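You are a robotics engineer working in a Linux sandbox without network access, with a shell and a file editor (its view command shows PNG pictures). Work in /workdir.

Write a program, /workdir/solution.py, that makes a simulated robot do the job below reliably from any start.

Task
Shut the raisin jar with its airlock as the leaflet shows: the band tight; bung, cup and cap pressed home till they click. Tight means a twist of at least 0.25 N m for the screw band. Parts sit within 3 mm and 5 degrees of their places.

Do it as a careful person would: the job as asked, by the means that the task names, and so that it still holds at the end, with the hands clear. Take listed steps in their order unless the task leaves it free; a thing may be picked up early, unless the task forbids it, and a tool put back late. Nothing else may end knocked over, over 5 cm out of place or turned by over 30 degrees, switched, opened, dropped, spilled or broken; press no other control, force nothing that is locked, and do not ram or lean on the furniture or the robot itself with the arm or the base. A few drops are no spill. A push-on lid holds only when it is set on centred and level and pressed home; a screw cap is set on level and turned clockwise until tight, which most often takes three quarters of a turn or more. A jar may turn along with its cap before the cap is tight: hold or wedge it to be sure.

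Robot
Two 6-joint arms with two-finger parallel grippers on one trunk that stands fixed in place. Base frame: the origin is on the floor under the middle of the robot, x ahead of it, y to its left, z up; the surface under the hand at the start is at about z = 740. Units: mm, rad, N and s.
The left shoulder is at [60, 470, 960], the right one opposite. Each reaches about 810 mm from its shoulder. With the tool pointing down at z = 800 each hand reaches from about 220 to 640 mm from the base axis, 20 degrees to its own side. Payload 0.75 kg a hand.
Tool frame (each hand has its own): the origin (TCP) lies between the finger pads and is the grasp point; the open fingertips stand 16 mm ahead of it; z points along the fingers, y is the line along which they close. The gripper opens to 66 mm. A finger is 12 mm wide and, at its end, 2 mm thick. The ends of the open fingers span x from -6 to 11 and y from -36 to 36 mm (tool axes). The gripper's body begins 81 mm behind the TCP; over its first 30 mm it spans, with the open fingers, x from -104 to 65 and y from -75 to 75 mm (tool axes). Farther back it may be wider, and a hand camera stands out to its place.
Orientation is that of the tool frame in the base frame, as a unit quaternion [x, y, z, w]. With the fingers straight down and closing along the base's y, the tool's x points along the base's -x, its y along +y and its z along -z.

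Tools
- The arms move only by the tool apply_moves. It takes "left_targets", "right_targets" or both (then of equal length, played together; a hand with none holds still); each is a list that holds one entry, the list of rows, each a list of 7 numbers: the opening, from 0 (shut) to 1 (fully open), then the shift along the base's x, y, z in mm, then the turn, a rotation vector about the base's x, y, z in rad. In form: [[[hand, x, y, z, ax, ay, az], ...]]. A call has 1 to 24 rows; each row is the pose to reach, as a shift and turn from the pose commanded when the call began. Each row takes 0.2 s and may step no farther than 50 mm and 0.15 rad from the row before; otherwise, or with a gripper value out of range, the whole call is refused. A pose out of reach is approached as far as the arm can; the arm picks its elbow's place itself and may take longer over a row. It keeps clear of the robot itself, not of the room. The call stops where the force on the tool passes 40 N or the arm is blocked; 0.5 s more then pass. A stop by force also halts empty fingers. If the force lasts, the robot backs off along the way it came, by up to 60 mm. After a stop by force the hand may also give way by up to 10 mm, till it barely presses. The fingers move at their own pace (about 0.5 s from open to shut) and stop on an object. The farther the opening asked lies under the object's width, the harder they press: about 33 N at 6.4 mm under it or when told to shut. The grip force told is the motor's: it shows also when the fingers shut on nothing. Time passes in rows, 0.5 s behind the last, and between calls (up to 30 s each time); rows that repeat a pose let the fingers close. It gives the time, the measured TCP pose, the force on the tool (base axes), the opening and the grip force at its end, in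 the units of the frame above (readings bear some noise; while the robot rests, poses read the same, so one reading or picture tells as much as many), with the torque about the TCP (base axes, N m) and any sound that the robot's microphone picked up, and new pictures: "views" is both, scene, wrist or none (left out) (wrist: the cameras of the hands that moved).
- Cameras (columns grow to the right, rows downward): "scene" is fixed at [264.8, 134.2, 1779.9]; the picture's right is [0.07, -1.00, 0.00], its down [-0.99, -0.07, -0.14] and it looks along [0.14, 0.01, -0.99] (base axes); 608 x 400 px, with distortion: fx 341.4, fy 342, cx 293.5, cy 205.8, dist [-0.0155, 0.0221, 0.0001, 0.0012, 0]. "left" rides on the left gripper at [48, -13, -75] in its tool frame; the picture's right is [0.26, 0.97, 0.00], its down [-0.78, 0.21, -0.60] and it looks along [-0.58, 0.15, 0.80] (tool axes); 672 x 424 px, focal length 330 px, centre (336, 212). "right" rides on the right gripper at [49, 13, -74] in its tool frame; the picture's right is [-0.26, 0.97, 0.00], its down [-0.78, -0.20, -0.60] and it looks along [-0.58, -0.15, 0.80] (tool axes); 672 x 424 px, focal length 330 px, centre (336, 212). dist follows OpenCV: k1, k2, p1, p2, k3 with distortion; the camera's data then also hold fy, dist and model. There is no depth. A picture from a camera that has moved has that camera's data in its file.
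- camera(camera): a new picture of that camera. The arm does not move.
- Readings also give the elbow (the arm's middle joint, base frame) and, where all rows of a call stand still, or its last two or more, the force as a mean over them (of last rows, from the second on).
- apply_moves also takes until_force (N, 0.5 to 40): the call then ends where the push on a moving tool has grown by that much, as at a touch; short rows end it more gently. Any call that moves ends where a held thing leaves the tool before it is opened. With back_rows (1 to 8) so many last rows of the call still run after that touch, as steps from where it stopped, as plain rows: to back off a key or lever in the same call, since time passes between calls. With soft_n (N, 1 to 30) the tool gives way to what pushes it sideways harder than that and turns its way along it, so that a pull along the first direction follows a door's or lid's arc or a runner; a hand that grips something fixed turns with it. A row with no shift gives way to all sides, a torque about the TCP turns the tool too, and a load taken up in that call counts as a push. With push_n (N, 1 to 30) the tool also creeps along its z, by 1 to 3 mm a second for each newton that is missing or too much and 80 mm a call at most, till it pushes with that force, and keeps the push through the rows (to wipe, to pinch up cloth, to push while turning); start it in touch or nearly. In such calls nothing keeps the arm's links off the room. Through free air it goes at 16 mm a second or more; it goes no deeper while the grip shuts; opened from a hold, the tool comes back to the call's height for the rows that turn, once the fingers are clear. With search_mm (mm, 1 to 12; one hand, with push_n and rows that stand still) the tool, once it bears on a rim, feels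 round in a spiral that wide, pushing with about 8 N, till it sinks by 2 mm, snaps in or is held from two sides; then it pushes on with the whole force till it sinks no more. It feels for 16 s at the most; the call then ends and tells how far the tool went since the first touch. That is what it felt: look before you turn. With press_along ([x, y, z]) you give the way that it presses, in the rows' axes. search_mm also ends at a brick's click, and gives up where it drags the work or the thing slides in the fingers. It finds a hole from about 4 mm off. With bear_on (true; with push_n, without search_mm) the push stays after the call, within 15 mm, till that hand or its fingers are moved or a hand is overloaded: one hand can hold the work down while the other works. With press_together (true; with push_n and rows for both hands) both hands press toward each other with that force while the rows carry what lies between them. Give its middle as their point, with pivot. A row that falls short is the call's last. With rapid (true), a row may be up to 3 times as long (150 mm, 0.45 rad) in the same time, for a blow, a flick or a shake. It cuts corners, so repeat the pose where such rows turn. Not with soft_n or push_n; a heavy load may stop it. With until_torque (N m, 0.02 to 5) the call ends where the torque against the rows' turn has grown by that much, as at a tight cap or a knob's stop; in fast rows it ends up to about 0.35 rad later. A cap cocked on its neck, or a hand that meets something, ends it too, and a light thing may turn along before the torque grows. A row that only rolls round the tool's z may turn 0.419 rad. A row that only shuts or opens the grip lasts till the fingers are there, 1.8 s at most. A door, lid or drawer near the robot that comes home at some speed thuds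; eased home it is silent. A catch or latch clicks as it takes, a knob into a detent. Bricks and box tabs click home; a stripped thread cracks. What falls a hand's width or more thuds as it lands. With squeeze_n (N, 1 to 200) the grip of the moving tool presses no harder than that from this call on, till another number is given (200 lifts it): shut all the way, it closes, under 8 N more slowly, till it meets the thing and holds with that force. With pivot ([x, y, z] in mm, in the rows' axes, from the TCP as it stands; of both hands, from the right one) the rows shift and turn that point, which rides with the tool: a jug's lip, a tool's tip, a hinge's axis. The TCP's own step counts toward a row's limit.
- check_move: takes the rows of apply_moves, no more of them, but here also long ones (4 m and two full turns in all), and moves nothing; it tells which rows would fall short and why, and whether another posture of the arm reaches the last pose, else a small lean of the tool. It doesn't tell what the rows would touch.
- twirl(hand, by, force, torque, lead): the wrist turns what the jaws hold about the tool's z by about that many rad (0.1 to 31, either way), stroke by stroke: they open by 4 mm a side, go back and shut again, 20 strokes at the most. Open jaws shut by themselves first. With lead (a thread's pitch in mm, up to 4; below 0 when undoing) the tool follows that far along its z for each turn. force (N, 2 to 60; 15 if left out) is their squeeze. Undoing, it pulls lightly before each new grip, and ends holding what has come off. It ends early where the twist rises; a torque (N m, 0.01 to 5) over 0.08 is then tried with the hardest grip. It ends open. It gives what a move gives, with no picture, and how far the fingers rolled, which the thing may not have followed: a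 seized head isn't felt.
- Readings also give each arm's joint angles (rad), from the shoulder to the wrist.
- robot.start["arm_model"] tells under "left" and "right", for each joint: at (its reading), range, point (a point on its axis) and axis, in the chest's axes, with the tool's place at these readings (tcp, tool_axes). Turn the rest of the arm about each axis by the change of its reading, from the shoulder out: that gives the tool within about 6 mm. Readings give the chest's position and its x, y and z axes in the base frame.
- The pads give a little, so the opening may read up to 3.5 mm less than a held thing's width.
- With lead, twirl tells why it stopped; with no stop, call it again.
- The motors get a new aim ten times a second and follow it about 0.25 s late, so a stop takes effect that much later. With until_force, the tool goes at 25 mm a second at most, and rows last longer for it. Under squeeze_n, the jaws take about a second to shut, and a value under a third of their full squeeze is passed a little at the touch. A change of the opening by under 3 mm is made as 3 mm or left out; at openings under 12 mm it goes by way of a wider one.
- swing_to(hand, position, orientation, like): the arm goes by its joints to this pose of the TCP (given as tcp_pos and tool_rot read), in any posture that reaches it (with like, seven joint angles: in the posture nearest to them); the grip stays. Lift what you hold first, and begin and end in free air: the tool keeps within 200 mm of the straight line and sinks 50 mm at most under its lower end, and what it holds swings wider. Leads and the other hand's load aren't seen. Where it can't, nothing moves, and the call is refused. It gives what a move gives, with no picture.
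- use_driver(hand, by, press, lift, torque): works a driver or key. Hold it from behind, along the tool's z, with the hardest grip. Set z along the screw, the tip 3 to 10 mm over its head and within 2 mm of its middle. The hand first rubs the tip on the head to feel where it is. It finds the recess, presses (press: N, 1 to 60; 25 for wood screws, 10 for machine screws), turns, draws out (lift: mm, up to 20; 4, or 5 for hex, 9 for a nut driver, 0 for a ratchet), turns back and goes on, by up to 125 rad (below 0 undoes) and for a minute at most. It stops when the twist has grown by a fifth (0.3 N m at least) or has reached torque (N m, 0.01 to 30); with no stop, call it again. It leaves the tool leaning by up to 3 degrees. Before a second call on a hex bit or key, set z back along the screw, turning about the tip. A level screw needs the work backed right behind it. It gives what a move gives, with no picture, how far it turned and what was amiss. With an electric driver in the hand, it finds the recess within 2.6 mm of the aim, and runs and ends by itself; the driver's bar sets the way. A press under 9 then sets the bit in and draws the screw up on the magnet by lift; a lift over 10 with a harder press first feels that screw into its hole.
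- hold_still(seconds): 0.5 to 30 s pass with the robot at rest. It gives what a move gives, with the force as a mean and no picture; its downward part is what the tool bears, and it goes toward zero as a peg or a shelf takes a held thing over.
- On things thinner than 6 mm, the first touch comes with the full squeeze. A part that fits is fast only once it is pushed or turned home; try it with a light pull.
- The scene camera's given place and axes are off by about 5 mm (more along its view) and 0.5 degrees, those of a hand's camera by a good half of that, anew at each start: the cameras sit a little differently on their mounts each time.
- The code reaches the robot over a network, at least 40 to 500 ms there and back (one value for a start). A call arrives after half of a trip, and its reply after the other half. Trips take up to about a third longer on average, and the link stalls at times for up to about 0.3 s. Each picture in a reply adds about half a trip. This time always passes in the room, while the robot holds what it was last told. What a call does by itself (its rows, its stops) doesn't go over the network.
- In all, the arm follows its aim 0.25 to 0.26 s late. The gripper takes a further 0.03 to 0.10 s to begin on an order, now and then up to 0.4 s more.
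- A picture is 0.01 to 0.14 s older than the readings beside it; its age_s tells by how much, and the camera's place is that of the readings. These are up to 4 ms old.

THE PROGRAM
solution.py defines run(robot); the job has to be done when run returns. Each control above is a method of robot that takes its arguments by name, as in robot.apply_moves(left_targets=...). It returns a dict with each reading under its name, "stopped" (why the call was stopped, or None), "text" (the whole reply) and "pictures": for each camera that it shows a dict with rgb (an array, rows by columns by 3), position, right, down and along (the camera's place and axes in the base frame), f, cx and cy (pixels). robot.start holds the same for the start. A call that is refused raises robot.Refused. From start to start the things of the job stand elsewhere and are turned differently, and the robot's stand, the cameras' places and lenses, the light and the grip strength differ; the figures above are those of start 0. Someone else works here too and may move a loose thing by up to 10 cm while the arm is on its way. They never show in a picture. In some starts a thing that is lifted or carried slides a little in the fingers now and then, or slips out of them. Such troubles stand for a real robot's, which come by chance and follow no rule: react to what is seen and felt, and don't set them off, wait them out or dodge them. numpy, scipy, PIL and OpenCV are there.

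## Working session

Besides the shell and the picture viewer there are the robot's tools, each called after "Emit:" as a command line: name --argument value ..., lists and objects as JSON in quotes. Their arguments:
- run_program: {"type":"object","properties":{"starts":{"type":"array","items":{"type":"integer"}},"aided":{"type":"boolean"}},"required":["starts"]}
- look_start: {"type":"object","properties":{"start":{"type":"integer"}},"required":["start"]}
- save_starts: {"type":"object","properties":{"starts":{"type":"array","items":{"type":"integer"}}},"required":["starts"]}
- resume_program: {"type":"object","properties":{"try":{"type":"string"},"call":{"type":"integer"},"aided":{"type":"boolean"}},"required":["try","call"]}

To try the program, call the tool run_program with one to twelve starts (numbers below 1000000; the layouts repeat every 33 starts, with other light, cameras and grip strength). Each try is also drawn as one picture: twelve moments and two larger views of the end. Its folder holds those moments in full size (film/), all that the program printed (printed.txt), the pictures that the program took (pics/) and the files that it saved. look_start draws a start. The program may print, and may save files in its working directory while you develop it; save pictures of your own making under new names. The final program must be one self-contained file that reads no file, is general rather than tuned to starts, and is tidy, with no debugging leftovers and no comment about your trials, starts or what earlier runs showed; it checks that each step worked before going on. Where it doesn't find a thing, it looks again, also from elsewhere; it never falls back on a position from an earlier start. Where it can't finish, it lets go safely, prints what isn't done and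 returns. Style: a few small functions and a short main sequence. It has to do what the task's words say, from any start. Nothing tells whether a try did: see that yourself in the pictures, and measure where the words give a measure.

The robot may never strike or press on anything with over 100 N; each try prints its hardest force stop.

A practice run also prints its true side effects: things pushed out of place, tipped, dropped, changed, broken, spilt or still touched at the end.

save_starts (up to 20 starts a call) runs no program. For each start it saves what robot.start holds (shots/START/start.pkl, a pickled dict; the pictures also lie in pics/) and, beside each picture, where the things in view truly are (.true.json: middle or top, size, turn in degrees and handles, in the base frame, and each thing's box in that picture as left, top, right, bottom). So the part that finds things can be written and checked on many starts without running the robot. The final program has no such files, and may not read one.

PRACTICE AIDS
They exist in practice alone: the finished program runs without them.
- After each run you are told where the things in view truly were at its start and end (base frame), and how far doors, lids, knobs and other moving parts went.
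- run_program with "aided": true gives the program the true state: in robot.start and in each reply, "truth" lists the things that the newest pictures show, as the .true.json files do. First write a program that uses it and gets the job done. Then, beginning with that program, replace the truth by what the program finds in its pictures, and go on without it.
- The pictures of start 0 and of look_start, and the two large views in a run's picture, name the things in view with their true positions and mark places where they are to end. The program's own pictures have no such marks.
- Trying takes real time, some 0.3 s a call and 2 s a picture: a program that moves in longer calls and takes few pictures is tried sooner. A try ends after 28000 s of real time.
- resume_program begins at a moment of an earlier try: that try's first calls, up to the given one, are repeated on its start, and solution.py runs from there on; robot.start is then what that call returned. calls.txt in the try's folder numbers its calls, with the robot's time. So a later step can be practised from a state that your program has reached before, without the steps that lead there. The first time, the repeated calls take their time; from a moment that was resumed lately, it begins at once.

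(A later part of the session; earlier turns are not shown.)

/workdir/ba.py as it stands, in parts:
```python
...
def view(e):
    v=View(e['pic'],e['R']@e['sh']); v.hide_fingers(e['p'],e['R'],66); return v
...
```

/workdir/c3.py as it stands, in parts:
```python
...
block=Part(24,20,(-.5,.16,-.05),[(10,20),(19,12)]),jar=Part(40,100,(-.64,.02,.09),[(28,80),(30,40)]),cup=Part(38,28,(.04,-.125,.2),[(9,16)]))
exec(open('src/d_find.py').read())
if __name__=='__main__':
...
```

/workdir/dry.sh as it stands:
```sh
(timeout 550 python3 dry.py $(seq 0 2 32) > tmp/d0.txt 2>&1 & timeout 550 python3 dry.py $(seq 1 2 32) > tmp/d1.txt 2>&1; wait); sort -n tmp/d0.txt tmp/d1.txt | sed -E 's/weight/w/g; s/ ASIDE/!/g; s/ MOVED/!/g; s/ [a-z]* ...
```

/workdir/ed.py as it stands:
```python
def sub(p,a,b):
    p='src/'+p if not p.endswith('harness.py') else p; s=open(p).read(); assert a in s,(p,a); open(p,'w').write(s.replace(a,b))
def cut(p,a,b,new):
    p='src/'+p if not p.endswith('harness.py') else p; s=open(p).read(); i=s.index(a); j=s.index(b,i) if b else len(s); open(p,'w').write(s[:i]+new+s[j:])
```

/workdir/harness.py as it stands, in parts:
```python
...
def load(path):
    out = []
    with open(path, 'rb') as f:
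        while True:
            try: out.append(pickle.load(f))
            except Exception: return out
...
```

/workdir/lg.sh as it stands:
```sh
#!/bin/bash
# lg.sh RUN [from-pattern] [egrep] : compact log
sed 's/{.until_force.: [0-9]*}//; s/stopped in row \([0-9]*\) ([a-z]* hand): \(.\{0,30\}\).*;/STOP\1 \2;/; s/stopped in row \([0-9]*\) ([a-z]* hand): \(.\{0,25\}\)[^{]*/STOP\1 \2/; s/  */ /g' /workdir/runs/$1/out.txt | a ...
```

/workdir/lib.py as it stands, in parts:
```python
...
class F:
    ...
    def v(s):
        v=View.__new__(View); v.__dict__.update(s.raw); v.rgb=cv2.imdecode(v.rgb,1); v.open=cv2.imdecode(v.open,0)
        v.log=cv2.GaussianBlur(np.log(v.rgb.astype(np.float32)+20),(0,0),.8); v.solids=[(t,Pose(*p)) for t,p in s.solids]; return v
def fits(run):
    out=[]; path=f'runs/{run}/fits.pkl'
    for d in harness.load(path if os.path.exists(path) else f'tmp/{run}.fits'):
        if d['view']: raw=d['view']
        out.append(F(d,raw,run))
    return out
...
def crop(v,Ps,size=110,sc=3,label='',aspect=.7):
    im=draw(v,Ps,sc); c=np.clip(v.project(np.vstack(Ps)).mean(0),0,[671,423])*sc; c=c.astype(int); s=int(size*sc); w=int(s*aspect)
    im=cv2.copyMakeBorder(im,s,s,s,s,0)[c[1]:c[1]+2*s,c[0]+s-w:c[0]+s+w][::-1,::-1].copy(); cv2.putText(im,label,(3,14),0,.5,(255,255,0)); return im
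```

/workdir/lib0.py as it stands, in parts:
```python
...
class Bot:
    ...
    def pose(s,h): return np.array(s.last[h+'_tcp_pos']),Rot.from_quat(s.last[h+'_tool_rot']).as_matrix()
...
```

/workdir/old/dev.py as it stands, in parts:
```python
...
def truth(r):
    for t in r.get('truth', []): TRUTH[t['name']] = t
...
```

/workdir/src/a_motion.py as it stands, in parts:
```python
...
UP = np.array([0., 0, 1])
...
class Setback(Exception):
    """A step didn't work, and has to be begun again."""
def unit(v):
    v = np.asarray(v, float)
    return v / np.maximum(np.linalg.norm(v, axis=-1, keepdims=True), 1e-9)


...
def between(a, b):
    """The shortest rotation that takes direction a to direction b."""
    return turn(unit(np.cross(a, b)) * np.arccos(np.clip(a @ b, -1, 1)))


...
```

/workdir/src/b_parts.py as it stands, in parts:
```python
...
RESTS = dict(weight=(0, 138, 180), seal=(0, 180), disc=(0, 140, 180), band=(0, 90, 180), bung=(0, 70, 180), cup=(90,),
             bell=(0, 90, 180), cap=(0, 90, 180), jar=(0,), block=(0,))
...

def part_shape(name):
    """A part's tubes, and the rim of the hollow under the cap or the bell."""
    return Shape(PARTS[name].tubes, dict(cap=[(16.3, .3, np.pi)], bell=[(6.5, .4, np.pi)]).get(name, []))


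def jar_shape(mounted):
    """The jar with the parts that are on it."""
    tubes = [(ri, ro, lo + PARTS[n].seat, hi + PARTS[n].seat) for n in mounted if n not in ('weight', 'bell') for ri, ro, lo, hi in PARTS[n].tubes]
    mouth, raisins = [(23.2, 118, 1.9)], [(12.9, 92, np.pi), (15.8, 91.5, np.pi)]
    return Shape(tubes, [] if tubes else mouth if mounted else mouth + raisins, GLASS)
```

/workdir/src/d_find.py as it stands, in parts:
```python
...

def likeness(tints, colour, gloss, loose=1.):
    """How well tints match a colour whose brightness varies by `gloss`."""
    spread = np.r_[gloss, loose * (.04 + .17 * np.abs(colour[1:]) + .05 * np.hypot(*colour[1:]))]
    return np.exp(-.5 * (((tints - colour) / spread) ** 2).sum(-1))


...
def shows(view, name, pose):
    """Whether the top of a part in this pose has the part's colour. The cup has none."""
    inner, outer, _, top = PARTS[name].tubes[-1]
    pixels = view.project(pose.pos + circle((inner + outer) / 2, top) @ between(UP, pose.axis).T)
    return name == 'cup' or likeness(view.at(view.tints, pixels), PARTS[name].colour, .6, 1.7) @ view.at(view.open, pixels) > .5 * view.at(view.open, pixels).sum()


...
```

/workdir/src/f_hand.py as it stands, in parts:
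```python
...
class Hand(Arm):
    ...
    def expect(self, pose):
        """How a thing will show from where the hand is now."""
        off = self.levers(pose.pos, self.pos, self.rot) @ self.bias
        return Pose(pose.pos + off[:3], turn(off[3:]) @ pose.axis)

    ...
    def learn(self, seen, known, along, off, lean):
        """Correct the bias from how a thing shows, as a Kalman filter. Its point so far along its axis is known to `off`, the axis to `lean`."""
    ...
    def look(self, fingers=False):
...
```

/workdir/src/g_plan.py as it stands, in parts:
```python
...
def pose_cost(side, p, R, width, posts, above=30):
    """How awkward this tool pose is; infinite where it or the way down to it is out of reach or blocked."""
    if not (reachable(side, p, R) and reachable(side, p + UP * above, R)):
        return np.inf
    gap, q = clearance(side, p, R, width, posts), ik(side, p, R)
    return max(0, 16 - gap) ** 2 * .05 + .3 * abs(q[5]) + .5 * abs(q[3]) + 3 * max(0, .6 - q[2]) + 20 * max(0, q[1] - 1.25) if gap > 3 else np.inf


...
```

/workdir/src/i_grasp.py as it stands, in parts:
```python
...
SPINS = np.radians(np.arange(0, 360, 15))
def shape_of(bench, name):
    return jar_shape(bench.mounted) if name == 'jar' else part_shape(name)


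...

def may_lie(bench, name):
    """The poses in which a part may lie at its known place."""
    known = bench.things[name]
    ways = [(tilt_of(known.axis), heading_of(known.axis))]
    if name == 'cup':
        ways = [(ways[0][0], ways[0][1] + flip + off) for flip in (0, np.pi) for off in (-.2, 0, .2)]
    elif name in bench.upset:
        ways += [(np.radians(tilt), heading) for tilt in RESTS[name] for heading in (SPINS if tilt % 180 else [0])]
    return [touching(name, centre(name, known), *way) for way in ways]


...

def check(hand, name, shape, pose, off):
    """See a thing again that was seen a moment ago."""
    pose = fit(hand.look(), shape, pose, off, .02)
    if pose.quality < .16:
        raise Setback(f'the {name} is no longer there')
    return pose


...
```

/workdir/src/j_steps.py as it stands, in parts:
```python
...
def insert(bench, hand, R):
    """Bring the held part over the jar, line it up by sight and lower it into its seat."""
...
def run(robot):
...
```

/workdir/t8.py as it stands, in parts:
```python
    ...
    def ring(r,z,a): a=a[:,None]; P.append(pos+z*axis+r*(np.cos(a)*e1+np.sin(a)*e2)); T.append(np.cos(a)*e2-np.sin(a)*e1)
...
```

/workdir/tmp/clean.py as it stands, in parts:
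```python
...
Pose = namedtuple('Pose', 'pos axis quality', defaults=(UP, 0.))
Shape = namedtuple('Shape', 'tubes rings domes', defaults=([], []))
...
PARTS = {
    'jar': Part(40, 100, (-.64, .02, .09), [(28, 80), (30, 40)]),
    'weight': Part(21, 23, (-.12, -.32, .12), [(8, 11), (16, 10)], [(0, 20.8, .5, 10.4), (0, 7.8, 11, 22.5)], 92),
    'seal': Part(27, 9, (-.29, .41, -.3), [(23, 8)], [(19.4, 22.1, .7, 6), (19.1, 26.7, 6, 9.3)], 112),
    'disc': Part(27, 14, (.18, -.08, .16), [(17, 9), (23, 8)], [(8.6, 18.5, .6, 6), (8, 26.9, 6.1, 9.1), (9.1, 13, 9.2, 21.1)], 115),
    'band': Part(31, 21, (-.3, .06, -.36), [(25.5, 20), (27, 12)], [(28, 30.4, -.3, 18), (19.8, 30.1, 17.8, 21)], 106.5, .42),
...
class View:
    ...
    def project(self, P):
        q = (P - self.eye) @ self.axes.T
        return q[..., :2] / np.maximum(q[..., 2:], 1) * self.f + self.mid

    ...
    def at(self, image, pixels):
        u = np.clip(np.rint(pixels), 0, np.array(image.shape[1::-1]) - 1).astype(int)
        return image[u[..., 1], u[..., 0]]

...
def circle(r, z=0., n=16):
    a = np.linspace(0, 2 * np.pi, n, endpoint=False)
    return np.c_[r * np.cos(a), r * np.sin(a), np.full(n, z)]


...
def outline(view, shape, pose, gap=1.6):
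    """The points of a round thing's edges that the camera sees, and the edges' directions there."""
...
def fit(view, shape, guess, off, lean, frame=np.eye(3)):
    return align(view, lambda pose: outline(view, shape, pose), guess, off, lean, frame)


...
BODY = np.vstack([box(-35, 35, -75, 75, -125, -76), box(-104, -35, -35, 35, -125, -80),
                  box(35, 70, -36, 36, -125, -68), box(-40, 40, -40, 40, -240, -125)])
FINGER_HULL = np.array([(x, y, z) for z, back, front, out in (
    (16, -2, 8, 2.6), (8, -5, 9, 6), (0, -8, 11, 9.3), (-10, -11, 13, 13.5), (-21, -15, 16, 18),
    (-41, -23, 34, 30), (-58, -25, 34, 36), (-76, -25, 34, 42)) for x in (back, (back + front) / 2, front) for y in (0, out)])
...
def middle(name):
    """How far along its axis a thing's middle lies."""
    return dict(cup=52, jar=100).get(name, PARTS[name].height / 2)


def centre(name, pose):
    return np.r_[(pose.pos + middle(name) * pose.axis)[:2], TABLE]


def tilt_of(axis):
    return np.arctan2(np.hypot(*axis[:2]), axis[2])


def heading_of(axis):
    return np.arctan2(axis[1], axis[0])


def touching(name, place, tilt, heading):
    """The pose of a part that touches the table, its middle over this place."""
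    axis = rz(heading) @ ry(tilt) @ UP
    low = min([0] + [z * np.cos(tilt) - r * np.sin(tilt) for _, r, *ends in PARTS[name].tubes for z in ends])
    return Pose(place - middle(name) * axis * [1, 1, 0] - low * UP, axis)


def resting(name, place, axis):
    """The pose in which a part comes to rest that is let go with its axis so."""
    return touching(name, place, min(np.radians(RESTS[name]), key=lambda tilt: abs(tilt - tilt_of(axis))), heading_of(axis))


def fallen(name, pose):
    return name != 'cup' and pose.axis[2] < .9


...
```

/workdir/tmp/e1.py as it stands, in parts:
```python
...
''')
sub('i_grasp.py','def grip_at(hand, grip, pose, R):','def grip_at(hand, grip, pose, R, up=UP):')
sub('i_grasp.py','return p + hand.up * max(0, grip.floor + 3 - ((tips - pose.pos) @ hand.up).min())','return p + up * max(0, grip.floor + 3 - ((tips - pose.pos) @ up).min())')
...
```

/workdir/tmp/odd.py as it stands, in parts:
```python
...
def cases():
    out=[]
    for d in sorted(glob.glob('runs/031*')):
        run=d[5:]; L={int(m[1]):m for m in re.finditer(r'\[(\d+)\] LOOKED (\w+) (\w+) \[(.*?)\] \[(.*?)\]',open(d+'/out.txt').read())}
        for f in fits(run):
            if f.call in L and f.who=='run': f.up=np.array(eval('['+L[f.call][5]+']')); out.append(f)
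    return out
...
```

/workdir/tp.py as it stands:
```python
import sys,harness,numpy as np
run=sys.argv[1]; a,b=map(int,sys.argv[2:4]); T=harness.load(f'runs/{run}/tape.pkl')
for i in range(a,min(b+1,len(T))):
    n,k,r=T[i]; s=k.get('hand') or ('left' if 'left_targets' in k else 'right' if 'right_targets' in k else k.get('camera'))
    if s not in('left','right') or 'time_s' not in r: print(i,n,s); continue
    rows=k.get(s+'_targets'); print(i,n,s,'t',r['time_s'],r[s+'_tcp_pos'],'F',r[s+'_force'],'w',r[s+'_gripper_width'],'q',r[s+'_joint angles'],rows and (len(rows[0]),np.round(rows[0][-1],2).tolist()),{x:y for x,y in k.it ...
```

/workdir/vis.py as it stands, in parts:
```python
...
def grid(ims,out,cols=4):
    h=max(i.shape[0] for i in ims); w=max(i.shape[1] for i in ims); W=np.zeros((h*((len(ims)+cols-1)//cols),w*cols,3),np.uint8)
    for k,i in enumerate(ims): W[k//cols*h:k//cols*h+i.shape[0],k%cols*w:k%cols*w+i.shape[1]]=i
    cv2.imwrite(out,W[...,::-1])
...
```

```bash
cd /workdir; W=190 ./lg.sh 032_start64 "PICK cup" "PICK|SETBACK|LEARN|survey|fit cup|ADV|settle" | head -50
```

```text
[432] PICK cup 13 right q [0.57, 1.37, 0.58, 0.25, 0.46, 1.23] tilt 43 yz 39 skew -0
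[436] settle err [-2.7 0.7 -4.7] 0.7deg
[437] fit cup r13 [650.2 -29.4 752.7] d [-0.3 12.8 -3.2] ax [0.51, -0.86, 0.0] q0.12 <cup 673,-64 z740-772 yaw135 tilt90>
[437] fit cup r13 [644.2 -32.8 754.1] d [ 2. 15.5 -1.8] ax [0.71, -0.7, 0.01] q0.30 <cup 673,-64 z740-772 yaw135 tilt90>
[437] fit cup r13 [639.4 -36.1 756.7] d [ 4.2 19.9 0.8] ax [0.79, -0.61, -0.0] q0.15 <cup 673,-64 z740-772 yaw135 tilt90>
[437] fit cup r13 [ 706.7 -113.6 755.8] d [ 3.3 18.2 -0.1] ax [-0.52, 0.86, -0.0] q0.15 <cup 673,-64 z740-772 yaw135 tilt90>
[437] fit cup r13 [ 715. -107. 756.1] d [ 3.2 18.6 0.2] ax [-0.67, 0.74, -0.0] q0.15 <cup 673,-64 z740-772 yaw135 tilt90>
[437] fit cup r13 [722.1 -99.6 756.1] d [ 3.3 18.3 0.2] ax [-0.8, 0.6, 0.0] q0.15 <cup 673,-64 z740-772 yaw135 tilt90>
[437] LEARN sight post [ 2.7 7.5 -0.9 2.3 2.2] bias [ 0.2 0. -0.1 0.2 -0.1 -0.1] [ 2.7 7.5 -0.3]
[439] settle err [1. 0.3 2.4] 0.2deg
[440] fit cup r4 [643. -31.4 753.6] d [-1.2 1.4 -0.5] ax [0.72, -0.7, 0.02] q0.30 <cup 673,-64 z740-772 yaw135 tilt90>
[441] settle err [ 0.9 0.4 -1.8] 0.3deg
[442] fit cup r4 [642.9 -31.3 753.6] d [-0.1 0.1 0. ] ax [0.72, -0.7, 0.02] q0.34 <cup 673,-64 z740-772 yaw135 tilt90>
[448] ADV reach_for by [ 13.1 13.5 -14. ] left 5.1 at [647.3 -53.7 768.7]
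[450] ADV reach_for by [ 2.8 2.9 -0.1] left 0.0 at [650.3 -49.8 768.6]
[451] fit cup r1.5 [643. -31.4 754. ] d [ 0.2 -0.1 0.4] ax [0.72, -0.7, 0.02] q0.11 <cup 678,-60 z735-777 yaw44 tilt90>
[451] SETBACK the cup is no longer there
[455] survey jar:0.80(10) cup:0.66(21) bell:0.62(13) cap:0.90(9) block:0.59(13) <jar 495,294 z740-858 yaw127 tilt0> <band 495,294 z846-867 yaw113 tilt0> <bung 495,294 z867-886 yaw-138 tilt0>
[455] PICK cup 13 right q [0.58, 1.4, 0.51, 0.22, 0.5, 1.26] tilt 43 yz 39 skew -0
[459] settle err [-0.1 -1.2 0.2] 0.2deg
[460] fit cup r13 [657.1 -24.6 753.9] d [ 2.3 1.5 -1.7] ax [0.52, -0.86, -0.0] q0.17 <cup 678,-60 z735-777 yaw44 tilt90>
[460] fit cup r13 [651.4 -28.8 752.3] d [ 4.9 3.4 -3.3] ax [0.71, -0.7, 0.01] q0.32 <cup 678,-60 z735-777 yaw44 tilt90>
[460] fit cup r13 [643.9 -31.7 758.3] d [4.3 8.2 2.7] ax [0.77, -0.63, -0.0] q0.17 <cup 678,-60 z735-777 yaw44 tilt90>
[460] fit cup r13 [ 718.6 -132.7 757.8] d [ 10.6 -17.2 2.3] ax [-0.52, 0.86, 0.0] q0.14 <cup 678,-60 z735-777 yaw44 tilt90>
[460] fit cup r13 [ 719.8 -102.9 757.8] d [3.5 6.4 2.3] ax [-0.68, 0.74, -0.0] q0.18 <cup 678,-60 z735-777 yaw44 tilt90>
[460] fit cup r13 [ 739.6 -110.6 759.4] d [16.3 -9. 3.9] ax [-0.79, 0.61, 0.0] q0.18 <cup 678,-60 z735-777 yaw44 tilt90>
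[460] LEARN sight post [ 4.8 3.7 -1.7 2.5 2.4] bias [ 0.2 0.1 -0. 0.2 -0.1 -0.1] [ 5.3 9.4 -0.6]
[462] settle err [ 2.4 -0.5 3.6] 0.6deg
[463] fit cup r4 [649.6 -29.1 754.1] d [-1.7 -0.3 1.8] ax [0.71, -0.7, 0.02] q0.32 <cup 678,-60 z735-777 yaw44 tilt90>
[465] settle err [0.8 0.5 2.5] 0.7deg
[466] fit cup r4 [648.7 -29. 754.5] d [-0.9 0.2 0.4] ax [0.71, -0.7, 0.02] q0.39 <cup 678,-60 z735-777 yaw44 tilt90>
[467] settle err [-0.2 0.2 -0.5] 0.2deg
[468] fit cup r4 [648.8 -29. 754.5] d [ 0. -0. 0.] ax [0.71, -0.7, 0.02] q0.35 <cup 678,-60 z735-777 yaw44 tilt90>
[472] ADV reach_for by [ 11.8 11.9 -19. ] left 8.6 at [644.7 -52.9 764.3]
[475] ADV reach_for by [ 4. 4. -3.5] left 5.2 at [645.3 -50.6 763.9]
[475] SETBACK the fingers met something by the cup
[479] survey jar:0.81(10) cup:0.63(22) bell:0.59(13) cap:0.89(11) block:0.58(15) <jar 495,294 z740-858 yaw127 tilt0> <band 495,294 z846-867 yaw113 tilt0> <bung 495,294 z867-886 yaw-138 tilt0
[479] PICK cup 13 right q [0.59, 1.39, 0.52, 0.21, 0.49, -1.86] tilt 43 yz -39 skew -0
[483] settle err [-1. 2.1 2.7] 0.4deg
[484] fit cup r13 [655.2 -25.5 756. ] d [-2. -1.3 1.4] ax [0.52, -0.86, -0.0] q0.11 <cup 678,-59 z735-777 yaw44 tilt90>
[484] fit cup r13 [649.7 -27. 751.7] d [ 0.9 3.4 -2.9] ax [0.71, -0.7, 0.0] q0.32 <cup 678,-59 z735-777 yaw44 tilt90>
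[484] fit cup r13 [647.2 -28.7 751.7] d [ 5.3 9.4 -2.9] ax [0.77, -0.64, -0.01] q0.21 <cup 678,-59 z735-777 yaw44 tilt90>
[484] fit cup r13 [ 712.2 -110. 754.6] d [1.9 3.6 0.3] ax [-0.51, 0.86, 0.0] q0.15 <cup 678,-59 z735-777 yaw44 tilt90>
[484] fit cup r13 [720.4 -99.4 754. ] d [ 1.8 8. -0.4] ax [-0.71, 0.7, 0.0] q0.36 <cup 678,-59 z735-777 yaw44 tilt90>
[484] fit cup r13 [725.7 -94.4 754.8] d [0.1 5.3 0.4] ax [-0.81, 0.58, 0.0] q0.22 <cup 678,-59 z735-777 yaw44 tilt90>
[484] SETBACK the cup lies another way
[488] survey jar:0.84(10) cup:2.00(22) bell:0.61(13) cap:0.90(11) block:0.56(15) <jar 495,294 z740-858 yaw127 tilt0> <band 495,294 z846-867 yaw113 tilt0> <bung 495,294 z867-886 yaw-138 tilt0
[488] SETBACK the cup cannot be reached
[489] survey jar:0.80(10) cup:2.00(22) bell:0.61(13) cap:0.89(9) block:0.56(13) <jar 495,294 z740-858 yaw127 tilt0> <band 495,294 z846-867 yaw113 tilt0> <bung 495,294 z867-886 yaw-138 tilt0>
[489] SETBACK the cup cannot be reached
```

```bash
cd /workdir; cat replay.py | head -40; python3 replay.py 032_start64:442,451,468 032_start61:471,480,489 3 520
```

```text
"""replay.py RUN:a,b,c ... [cols size] : draws the recorded fits into tmp/s.png"""
import sys
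from lib import *
rest=[a for a in sys.argv[1:] if ':' not in a]; cols=int(rest[0]) if rest else 3; size=int(rest[1]) if len(rest)>1 else 130; ims=[]
if os.path.exists('tmp/s.png'): os.remove('tmp/s.png')
for a in sys.argv[1:]:
    if ':' in a:
        run,calls=a.split(':'); A=fits(run)
        for c in map(int,calls.split(',')):
            fs=[f for f in A if f.call==c]; fs=[max((f for f in fs if f.name==n),key=lambda f:f.pose.quality) for n in dict.fromkeys(f.name for f in fs)]
            im=crop(fs[0].v(),[outline(f.v(),f.shape,f.pose)[0] for f in fs],size,2,'',1); im=cv2.resize(im,(400,400),interpolation=cv2.INTER_AREA)
            cv2.putText(im,f"{run[-7:]} {c} "+' '.join(f'{f.name}:{f.pose.quality:.2f}' for f in fs),(3,14),0,.45,(255,255,0)); ims.append(im)
grid(ims,'tmp/s.png',cols); print('ok')
ok
```

View /workdir/tmp/s.png

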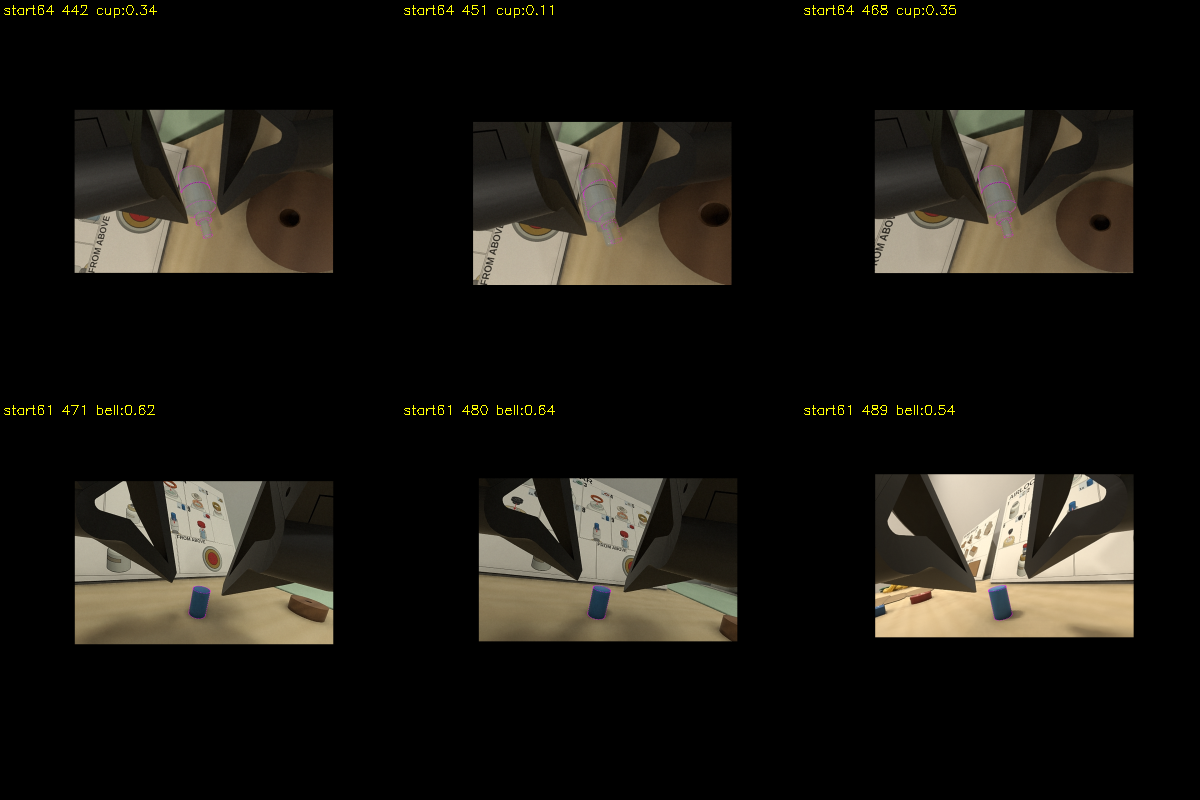

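```bash
cd /workdir; python3 replay.py 032_start64:442,451,468 032_start61:471,480,489 3 110; python3 tp.py 032_start64 441 451 | cut -c1-220
```

```text
ok
441 apply_moves right t 733.8 [634.0, -61.8, 777.4] F [-2.6, -2.3, 2.5] w 26.1 q [0.578, 1.065, 0.0, 1.031, 0.735, 0.213, 0.684] (6, [0.39, -1.7, 1.35, -1.68, -0.0, 0.0, -0.0]) {}  
442 camera right
443 apply_moves right t 735.6 [636.6, -60.6, 771.1] F [-9.0, -6.1, 6.2] w 25.8 q [0.579, 1.091, 0.0, 0.997, 0.67, 0.222, 0.747] (3, [0.39, 4.18, 4.31, -4.49, 0.0, 0.0, 0.0]) {}  
444 apply_moves right t 736.7 [641.4, -57.3, 769.9] F [-9.9, -6.5, 5.8] w 25.8 q [0.579, 1.117, 0.0, 0.948, 0.609, 0.241, 0.812] (2, [0.39, 3.41, 4.0, -1.63, 0.0, 0.0, 0.0]) {}  
445 apply_moves right t 737.8 [644.9, -55.1, 768.9] F [-9.7, -6.3, 6.4] w 25.8 q [0.579, 1.134, 0.0, 0.913, 0.576, 0.248, 0.846] (2, [0.39, 2.55, 3.93, -2.69, 0.0, 0.0, 0.0]) {}  
446 apply_moves right t 738.9 [648.2, -53.4, 768.8] F [-10.9, -7.2, 7.5] w 25.8 q [0.579, 1.15, 0.0, 0.883, 0.55, 0.255, 0.873] (2, [0.39, 1.04, 3.08, -2.45, 0.0, 0.0, 0.0]) {}  
447 apply_moves right t 740.0 [649.8, -53.0, 768.7] F [-9.8, -7.2, 9.3] w 25.5 q [0.579, 1.157, 0.0, 0.873, 0.538, 0.253, 0.887] (2, [0.39, -0.33, 2.52, -2.7, 0.0, 0.0, 0.0]) {}  
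448 apply_moves right t 740.9 [647.3, -53.7, 768.7] F [9.3, 4.8, 1.1] w 25.2 q [0.581, 1.147, 0.0, 0.901, 0.581, 0.237, 0.853] (1, [0.39, -2.96, -3.06, 3.19, 0.0, 0.0, 0.0]) {}  
449 apply_moves right t 742.0 [647.2, -51.7, 768.8] F [-10.7, -7.9, 7.5] w 25.8 q [0.583, 1.152, 0.0, 0.881, 0.532, 0.253, 0.894] (2, [0.39, 2.85, 2.93, -0.06, 0.0, 0.0, 0.0]) {}  
450 apply_moves right t 742.9 [650.3, -49.8, 768.6] F [-10.2, -7.6, 7.7] w 25.8 q [0.585, 1.169, 0.0, 0.846, 0.497, 0.267, 0.93] (1, [0.39, 2.42, 1.44, -0.1, 0.0, 0.0, 0.0]) {}  
451 camera right
```

View /workdir/tmp/s.png

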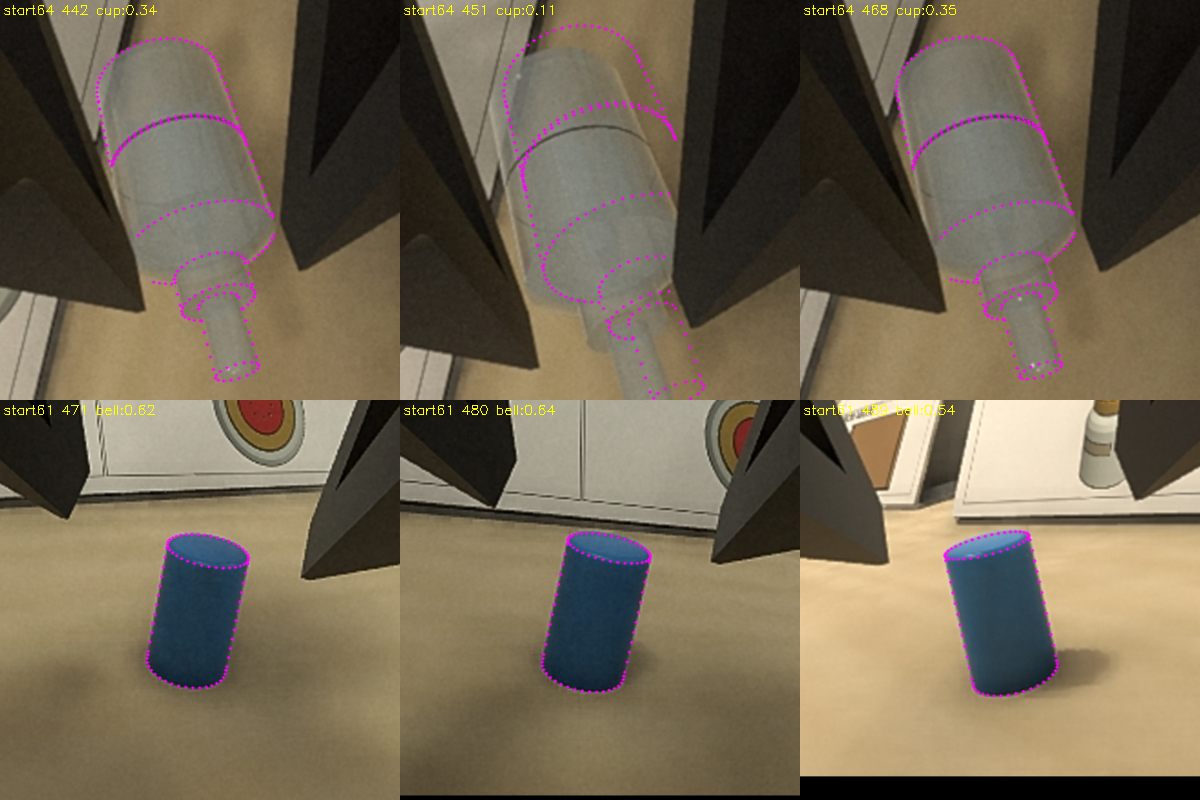

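```bash
cd /workdir; cat tmp/odd.py; cat tmp/odd3.py; python3 tmp/odd3.py 2>&1 | tail -40 | cut -c1-200
```

```text
import sys,re,glob; sys.path.insert(0,'.')
from lib import *
def cases():
    out=[]
    for d in sorted(glob.glob('runs/031*')):
        run=d[5:]; L={int(m[1]):m for m in re.finditer(r'\[(\d+)\] LOOKED (\w+) (\w+) \[(.*?)\] \[(.*?)\]',open(d+'/out.txt').read())}
        for f in fits(run):
            if f.call in L and f.who=='run': f.up=np.array(eval('['+L[f.call][5]+']')); out.append(f)
    return out
if __name__=='__main__':
    C=cases(); ims=[]; seen={}
    for f in C:
        key=(f.name,round(f.truth['tilt']/10))
        if f.truth['tilt']>5 and seen.get(key,0)<(2 if f.truth['tilt']==180 or f.name=='bell' else 1):
            seen[key]=seen.get(key,0)+1
            im=crop(f.v(),[f.pose.pos[None]+[0,0,8]],95,2,f"{f.run[-7:]} {f.call} {f.name} {f.truth['tilt']}",1); ims.append((key,cv2.resize(im,(290,290),interpolation=cv2.INTER_AREA)))
    grid([i for k,i in sorted(ims,key=lambda x:x[0])],'tmp/s.png',6); print(len(C),len(ims))
import pickle,numpy as np
for run,call,name,t,res,dt in sorted(pickle.load(open('tmp/odd.pkl','rb')),key=lambda x:(x[2],x[3]['tilt'])):
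    best={}
    for r in res:
        if r[0] not in best or r[2]*r[3]>best[r[0]][2]*best[r[0]][3]: best[r[0]]=r
    s=''
    for lam in (0,.15,.25):
        w=max(res,key=lambda r:(r[2]-lam)*r[3]); s+='.' if abs(w[0]-t['tilt'])<25 else 'X'
    extra=''
    if 30<t['tilt']<150:
        k=min(best,key=lambda k:abs(k-t['tilt'])); b=best[k]; o=[r for r in res if r[0]==k and np.cos(r[1]-b[1])<-.3]; o=max(o,key=lambda r:r[2]*r[3]); extra=f"head {np.degrees(b[1]):.0f} yaw {t['yaw']} | flipped {o[2]:.2f}x{o[3]}"
    print(run[-2:],call,name,t['tilt'],s,' '.join(f"{k}:{r[2]:.2f}x{r[3]}" for k,r in best.items()),extra,f'{dt:.0f}s')
21 115 bung 0 ... 0:0.73x111 70:0.20x123 180:0.36x146  13s
t9 113 bung 0 ... 0:0.46x102 70:0.24x141 180:0.23x129  11s
t9 121 bung 0 ... 0:0.29x121 70:0.24x139 180:0.23x139  11s
17 95 bung 23 XXX 0:0.17x116 70:0.22x149 180:0.17x139  11s
21 67 cap 0 X.. 0:0.76x119 90:0.16x183 180:0.50x183  32s
21 75 cap 0 X.. 0:0.67x111 90:0.15x183 180:0.45x175  35s
10 80 cap 180 XXX 0:0.24x102 90:0.22x172 180:0.19x169  28s
10 88 cap 180 XXX 0:0.10x121 90:0.16x183 180:0.12x185  26s
13 70 cap 180 ... 0:0.69x115 90:0.21x183 180:0.57x179  32s
13 77 cap 180 ..X 0:0.69x119 90:0.25x185 180:0.52x183  27s
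20 83 cap 180 ... 0:0.59x119 90:0.22x181 180:0.48x183  30s
t9 71 cap 180 ..X 0:0.68x115 90:0.27x185 180:0.50x179  35s
t9 80 cap 180 .XX 0:0.66x111 90:0.26x183 180:0.47x175  38s
13 193 disc 0 ... 0:0.63x256 140:0.19x351 180:0.37x301  26s
21 178 disc 0 ... 0:0.60x269 140:0.16x313 180:0.38x312  28s
21 185 disc 0 ... 0:0.61x286 140:0.16x311 180:0.40x314  28s
10 144 disc 169 .XX 0:0.19x284 140:0.22x298 180:0.22x308  29s
10 151 disc 169 ... 0:0.38x222 140:0.20x310 180:0.38x241  32s
17 176 disc 180 ... 0:0.41x246 140:0.18x368 180:0.42x294  25s
17 255 seal 0 X.. 0:0.56x187 180:0.34x318  2s
17 264 seal 0 ... 0:0.57x185 180:0.32x325  2s
21 252 seal 0 ... 0:0.66x181 180:0.35x318  2s
21 260 seal 0 ... 0:0.60x179 180:0.18x303  2s
t9 228 seal 162 ..X 0:0.26x177 180:0.22x298  2s
t9 237 seal 162 .XX 0:0.32x166 180:0.23x299  2s
10 209 seal 180 ..X 0:0.49x240 180:0.44x304  2s
13 261 seal 180 ... 0:0.43x221 180:0.40x294  2s
13 269 seal 180 ... 0:0.29x304 180:0.45x356  2s
20 211 seal 180 ... 0:0.46x184 180:0.39x323  2s
20 218 seal 180 ... 0:0.54x215 180:0.45x311  2s
13 152 weight 0 ... 0:0.51x176 138:0.27x121 180:0.51x123  26s
13 158 weight 0 ... 0:0.37x173 138:0.17x173 180:0.26x136  22s
17 132 weight 0 ... 0:0.54x174 138:0.29x123 180:0.51x121  27s
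17 140 weight 0 ... 0:0.53x182 138:0.25x117 180:0.48x127  22s
21 144 weight 0 ... 0:0.46x173 138:0.18x179 180:0.21x127  24s
21 151 weight 0 ... 0:0.53x144 138:0.34x122 180:0.22x92  32s
20 127 weight 138 ... 0:0.12x176 138:0.32x144 180:0.17x119 head 150 yaw 116.0 | flipped 0.12x127 29s
20 134 weight 138 ... 0:0.09x173 138:0.47x127 180:0.14x132 head 150 yaw 116.0 | flipped 0.17x142 27s
t9 154 weight 138 ... 0:0.15x177 138:0.31x144 180:0.18x127 head 315 yaw 96.0 | flipped 0.21x148 21s
t9 161 weight 138 ... 0:0.20x182 138:0.52x114 180:0.26x121 head 315 yaw 96.0 | flipped 0.23x138 25s
```

```bash
cd /workdir; cat > tmp/odd4.py <<'E'
import sys; sys.path.insert(0,'.'); sys.path.insert(0,'tmp')
from odd import *
ims=[]
for f in cases():
    if f.name in('cap','bell') :
        im=crop(f.v(),[f.pose.pos[None]+[0,0,8]],75,2,f"{f.run[-7:]} {f.call} {f.name} {f.truth['tilt']}",1); ims.append(((f.name,f.truth['tilt']),cv2.resize(im,(230,230),interpolation=cv2.INTER_AREA)))
grid([i for k,i in sorted(ims,key=lambda x:x[0])],'tmp/s.png',6); print(len(ims))
E
python3 tmp/odd4.py
```

```text
17
```

View /workdir/tmp/s.png

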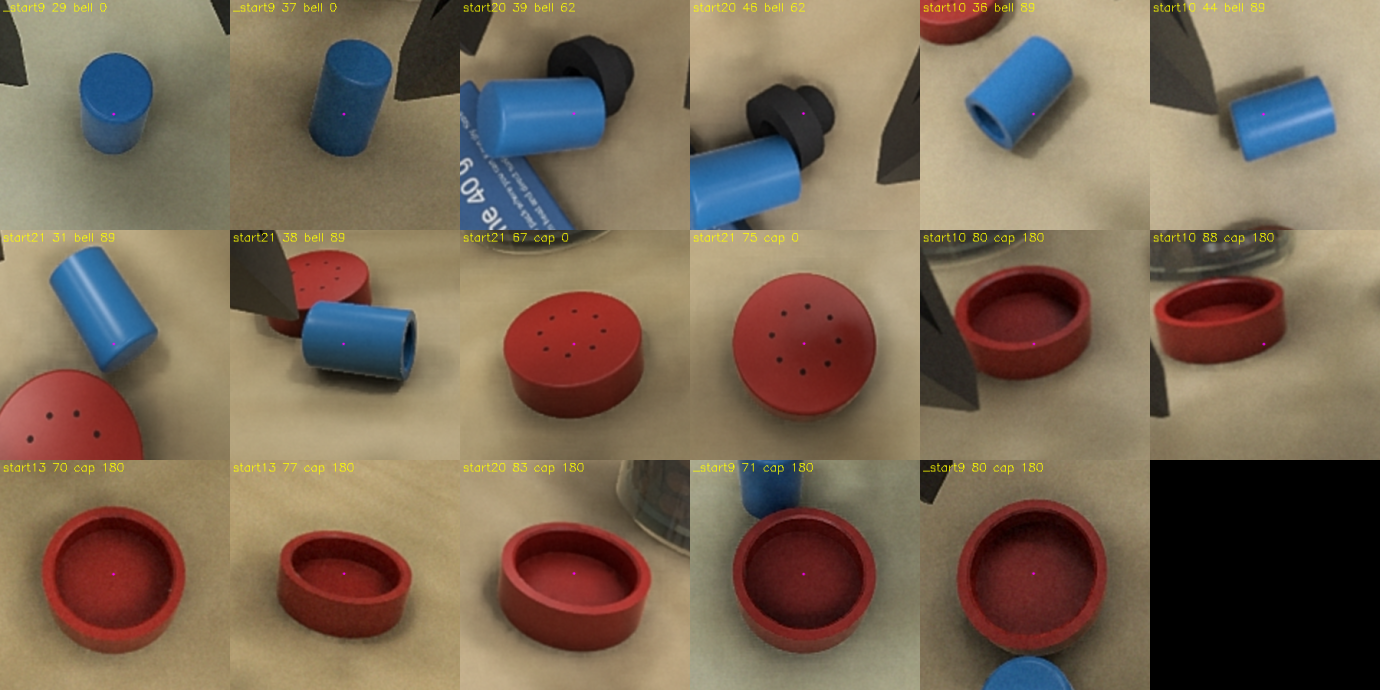

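```bash
cd /workdir; cat > tmp/hol.py <<'E'
import sys,glob; sys.path.insert(0,'.'); sys.path.insert(0,'tmp')
from odd import *
def dark(view,name,pose):
    _, radius, _, height = PARTS[name].tubes[0]
    if pose.axis@(view.eye-pose.pos)<0: pose=Pose(pose.pos+(height+.4)*pose.axis,-pose.axis)
    g=lambda r:view.at(view.log,view.project(pose.pos+circle(r,height)@between(UP,pose.axis).T)).mean(1)
    return [np.median(g(radius-1.5)-g(radius-d)) for d in (4.5,5.5,7)]
out={}
for d in sorted(glob.glob('runs/0[23]*')):
    try: A=fits(d[5:])
    except Exception as e: continue
    for f in A:
        if f.name in('cap','bell') and f.who in('sight','<listcomp>') and f.truth and f.truth['tilt']<3 and f.pose.axis[2]>.9 and f.pose.quality>.3:
            out.setdefault(f.name,[]).append(dark(f.v(),f.name,f.pose))
for n,v in out.items(): print(n,len(v),np.percentile(v,[0,50,95,100],axis=0).T.round(2).tolist())
for f in cases():
    if f.name in('cap','bell') and f.truth['tilt']>80:
        v=f.v(); t=f.truth; place=np.r_[f.pose.pos[:2],740]
        ways=[(0,0)] if t['tilt']>170 else [(np.pi/2,h) for h in SPINS[:12]]
        ps=[]
        for w in ways:
            g=touching(f.name,place,*w); g=Pose(g.pos+[0,0,f.guess.pos[2]-740],between(UP,f.up)@g.axis); ps.append(fit(v,Shape(PARTS[f.name].tubes),g,(22,22,11),[.04,.04,.06]))
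        p=max(ps,key=lambda p:p.quality); print(f.run[-2:],f.call,f.name,t['tilt'],f'{p.quality:.2f}',np.round(dark(v,f.name,p),2).tolist(),f'facing {abs(p.axis@unit(v.eye-p.pos)):.2f}')
E
python3 tmp/hol.py
```

```text
bell 17 [[-0.07, 0.01, 0.03, 0.03], [-0.08, 0.01, 0.03, 0.04], [-0.08, 0.0, 0.04, 0.05]]
cap 13 [[-0.03, 0.0, 0.03, 0.04], [-0.05, 0.0, 0.04, 0.07], [-0.06, 0.01, 0.04, 0.05]]
10 36 bell 89 0.35 [0.3400000035762787, 0.5400000214576721, 0.5899999737739563] facing 0.47
10 44 bell 89 0.32 [-0.029999999329447746, -0.10999999940395355, -0.11999999731779099] facing 0.00
10 80 cap 180 0.40 [0.25999999046325684, 0.23000000417232513, 0.20000000298023224] facing 0.63
10 88 cap 180 0.29 [0.3700000047683716, 0.4000000059604645, 0.4399999976158142] facing 0.37
13 70 cap 180 0.69 [0.5899999737739563, 0.5600000023841858, 0.3799999952316284] facing 0.93
13 77 cap 180 0.65 [0.6000000238418579, 0.7400000095367432, 0.7900000214576721] facing 0.57
20 83 cap 180 0.53 [0.75, 0.8799999952316284, 0.8899999856948853] facing 0.62
21 31 bell 89 0.47 [-0.009999999776482582, -0.009999999776482582, 0.019999999552965164] facing 0.17
21 38 bell 89 0.39 [0.20999999344348907, 0.4300000071525574, 0.6000000238418579] facing 0.44
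t9 71 cap 180 0.65 [0.5799999833106995, 0.5199999809265137, 0.4000000059604645] facing 0.92
t9 80 cap 180 0.62 [0.6600000262260437, 0.5799999833106995, 0.36000001430511475] facing 0.97
```

```bash
cd /workdir; cat > tmp/e2.py <<'E'
from ed import *
cut('b_parts.py','def part_shape','def jar_shape','''def part_shape(name):
    return Shape(PARTS[name].tubes)


''')
cut('i_grasp.py','def may_lie','def check(','''def may_lie(name, known, upset):
    """The poses in which a part may lie at its known place, if it has been upset or not."""
    tilt, heading = tilt_of(known.axis), heading_of(known.axis)
    ways = [(tilt, heading)]
    if name == 'cup':
        ways = [(tilt, heading + flip + off) for flip in (0, np.pi) for off in (-.2, 0, .2)]
    elif upset:
        ways += [(np.radians(tilt), heading) for tilt in RESTS[name] for heading in (SPINS if tilt % 180 else [0])]
    return [touching(name, centre(name, known), *way) for way in ways]


def right_way(view, name, pose):
    """The pose of the cap or the bell, whose ends look alike, but that the open one shows dark within its rim."""
    _, radius, low, high = PARTS[name].tubes[0]
    facing, turned = pose.axis @ unit(view.eye - pose.pos), Pose(pose.pos + (low + high) * pose.axis, -pose.axis, pose.quality)
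    rim, inside = (view.at(view.log, view.project(ring(pose, radius - wall, high if facing > 0 else low))) for wall in (1.5, 5.5))
    return turned if abs(facing) > .2 and (np.median(rim - inside) > .15) == (facing > 0) else pose


def sight(bench, hand, name):
    """The part's pose as the hand's camera sees it near its known place."""
    view, known, shape, wide = bench.look(hand), bench.things[name], shape_of(bench, name), name != 'cup' and PARTS[name].radius > 19
    for off, upset in ((13, 13, 6), name in bench.upset or len(bench.tried) > 2), ((22, 22, 11), False), ((16, 16, 7), True):
        poses = [fit(view, shape, hand.expect(guess), off, [.055 if wide else .03] * 2 + [.06]) for guess in may_lie(name, known, upset)]
        scores = [(pose.quality - .05) * len(outline(view, shape, pose)[0]) * (1 if pose.axis @ known.axis > .9 else .9) for pose in poses]
        if (pose := poses[np.argmax(scores)]).quality > .3:
            break
    if pose.quality < .22 or pose.axis @ known.axis < .9 and not shows(view, name, pose):
        bench.misses[name].append(centre(name, known))
        raise Setback(f'the {name} is not where it seemed to be')
    if name in ('bell', 'cap'):
        pose = right_way(view, name, pose)
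    if pose.axis @ known.axis < .9:
        bench.things[name] = resting(name, centre(name, known), pose.axis)._replace(quality=2)
        raise Setback(f'the {name} lies another way')
    hand.learn(pose, known, middle(name), 10 if name == 'cup' else 4, .008 if wide and not fallen(name, pose) else .5)
    return pose


''')
sub('d_find.py','''def likeness(''','''def ring(pose, r, z):
    """A circle round a thing's axis."""
    return pose.pos + circle(r, z) @ between(UP, pose.axis).T


def likeness(''')
sub('d_find.py','view.project(pose.pos + circle((inner + outer) / 2, top) @ between(UP, pose.axis).T)','view.project(ring(pose, (inner + outer) / 2, top))')
E
python3 tmp/e2.py; ./build.sh dev; cp tmp/d0.txt tmp/d0a.txt; cp tmp/d1.txt tmp/d1a.txt; bash dry.sh > tmp/dry3.txt; sed -i 's/if gap > 3 else np.inf/if gap > 8 else np.inf/' src/g_plan.py; ./build.sh dev; bash dry.sh > tmp/dry8.txt; diff <(sed 's/ [0-9]*s$//' tmp/dry3.txt) <(sed 's/ [0-9]*s$//' tmp/dry8.txt) | cut -c1-220
```

```text
2c2
< 1 jar:l16! cup:r12/h48r9! cup:l0/h48>90 bell:r0!
---
> 1 jar:l16! cup:r9/h13r9! cup:l0/h48>90 bell:r0!
4c4
< 3 w:l24 cup:r0/h48>90 cap:l32!
---
> 3 w:l24 cup:r9/h48r-8s-15>90 cap:l32!
8c8
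< 7 jar:l0! seal:l39! band:r8! bung:l24 cup:l0/h48>90
---
> 7 jar:l0! w:l24 seal:l32 band:r8! bung:l24 cup:l0/h48>90
17c17
< 16 band:r8! jar:r24! cup:l0/h48>90
---
> 16 band:r8! jar:r24! bung:r24 cup:l0/h48>90 cap:l24
19c19
< 18 disc:r39! band:l24 cup:r0/h48s-15>90
---
> 18 disc:r39! band:l24 cup:r8/h13! cup:l0/h48>90
25c25
< 24 jar:l24! disc:l24 cup:r0/h48>90 cap:r0!
---
> 24 cup:r0/h48! jar:l24! w:l24 disc:l24 cup:r0/h48s-15>90 bell:l24!
27c27
< 26 jar:l0! band:l32 cup:l48/h13r39! cup:l0/h48>90 bell:r32!
---
> 26 jar:l0! cup:l50/h13r-43s15! cup:l0/h48>90 bell:r32!
31c31
< 30 jar:r0! w:l24 seal:l24 disc:r32 bung:r32 cup:r0/h48>90
---
> 30 jar:r0! w:l24 seal:l24 disc:r32 bung:r32 cup:r0/h48>90 cap:r39!
```

```bash
cd /workdir; grep "^31" tmp/dry8.txt; cat > tmp/g31.py <<'E'
import sys; sys.path.insert(0,'.')
from lib import *
T=harness.load('runs/032_start64/tape.pkl')
for c in (441,443,444,445,447,450,472,475):
    r=T[c][2]; p=np.array(r['right_tcp_pos'])-[-3,6,-2.4]; R=Rot.from_quat(r['right_tool_rot']).as_matrix()
    f=FINGER_HULL+[0,13,0]; P=np.vstack([f@R.T+p,(f*[1,-1,1])@R.T+p]); B=BODY@R.T+p
    gap=lambda P:np.maximum(np.hypot(P[:,0]-590,P[:,1]+70)-24,P[:,2]-760)
    i=gap(P).argmin(); j=gap(B).argmin()
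    print(c,p,'tilt',np.degrees(np.arccos(-R[2,2])).round(),'finger',gap(P)[i].round(1),(P[i]-p)@R,'body',gap(B)[j].round(1),BODY[j],'table',(P[:,2].min()-740).round(1),(B[:,2].min()-740).round(1), B[B[:,2].argmin()], 'z',R[:,2].round(2).tolist())
E
python3 tmp/g31.py; grep -n "survey" runs/032_start64/out.txt | sed -n '14,16p' | cut -c1-120
```

```text
31 jar:l0! w:l24 seal:l32 band:l24 block:r32! cup:r52/h13r-45! cup:l0/h48>90 bell:r0! 22s
441 [637.  -67.8 779.8] tilt 51.0 finger 4.9 [ 13.  -26.5 -10. ] body 31.0 [ 35. -45. -76.] table 17.3 27.7 [ 537.7 -119.   767.7] z [0.56, 0.54, -0.63]
443 [639.6 -66.6 773.5] tilt 51.0 finger 0.1 [ 13.  -26.5 -10. ] body 26.1 [ 35. -45. -76.] table 11.0 22.2 [ 540.2 -117.8  762.2] z [0.56, 0.53, -0.63]
444 [644.4 -63.3 772.3] tilt 51.0 finger 0.9 [ 16. -31. -21.] body 24.0 [ 35. -45. -76.] table 9.8 20.8 [ 544.9 -114.2  760.8] z [0.56, 0.53, -0.63]
445 [647.9 -61.1 771.3] tilt 51.0 finger -0.2 [ 16. -31. -21.] body 22.7 [ 35. -45. -76.] table 8.8 19.5 [ 548.3 -111.8  759.5] z [0.57, 0.53, -0.63]
447 [652.8 -59.  771.1] tilt 52.0 finger 1.5 [ 34. -43. -41.] body 20.4 [ 35. -60. -76.] table 8.6 18.2 [ 553.  -108.9  758.2] z [0.58, 0.53, -0.62]
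450 [653.3 -55.8 771. ] tilt 51.0 finger 1.5 [ 34. -43. -41.] body 17.9 [ 35. -60. -76.] table 8.5 18.4 [ 553.6 -106.   758.4] z [0.57, 0.53, -0.62]
472 [647.7 -58.9 766.7] tilt 42.0 finger 1.4 [ 16. -31. -21.] body 23.0 [ 35. -60. -76.] table 4.4 32.5 [ 547.8 -110.   772.5] z [0.47, 0.48, -0.74]
475 [648.3 -56.6 766.3] tilt 43.0 finger 0.6 [ 16. -31. -21.] body 21.2 [ 35. -60. -76.] table 4.0 31.0 [ 598. -157.  771.] z [0.48, 0.48, -0.73]
406:[455] survey jar:0.80(10) cup:0.66(21) bell:0.62(13) cap:0.90(9) block:0.59(13) <jar 495,294 z740-858 yaw127 tilt0> 
426:[479] survey jar:0.81(10) cup:0.63(22) bell:0.59(13) cap:0.89(11) block:0.58(15) <jar 495,294 z740-858 yaw127 tilt0>
437:[488] survey jar:0.84(10) cup:2.00(22) bell:0.61(13) cap:0.90(11) block:0.56(15) <jar 495,294 z740-858 yaw127 tilt0>
```

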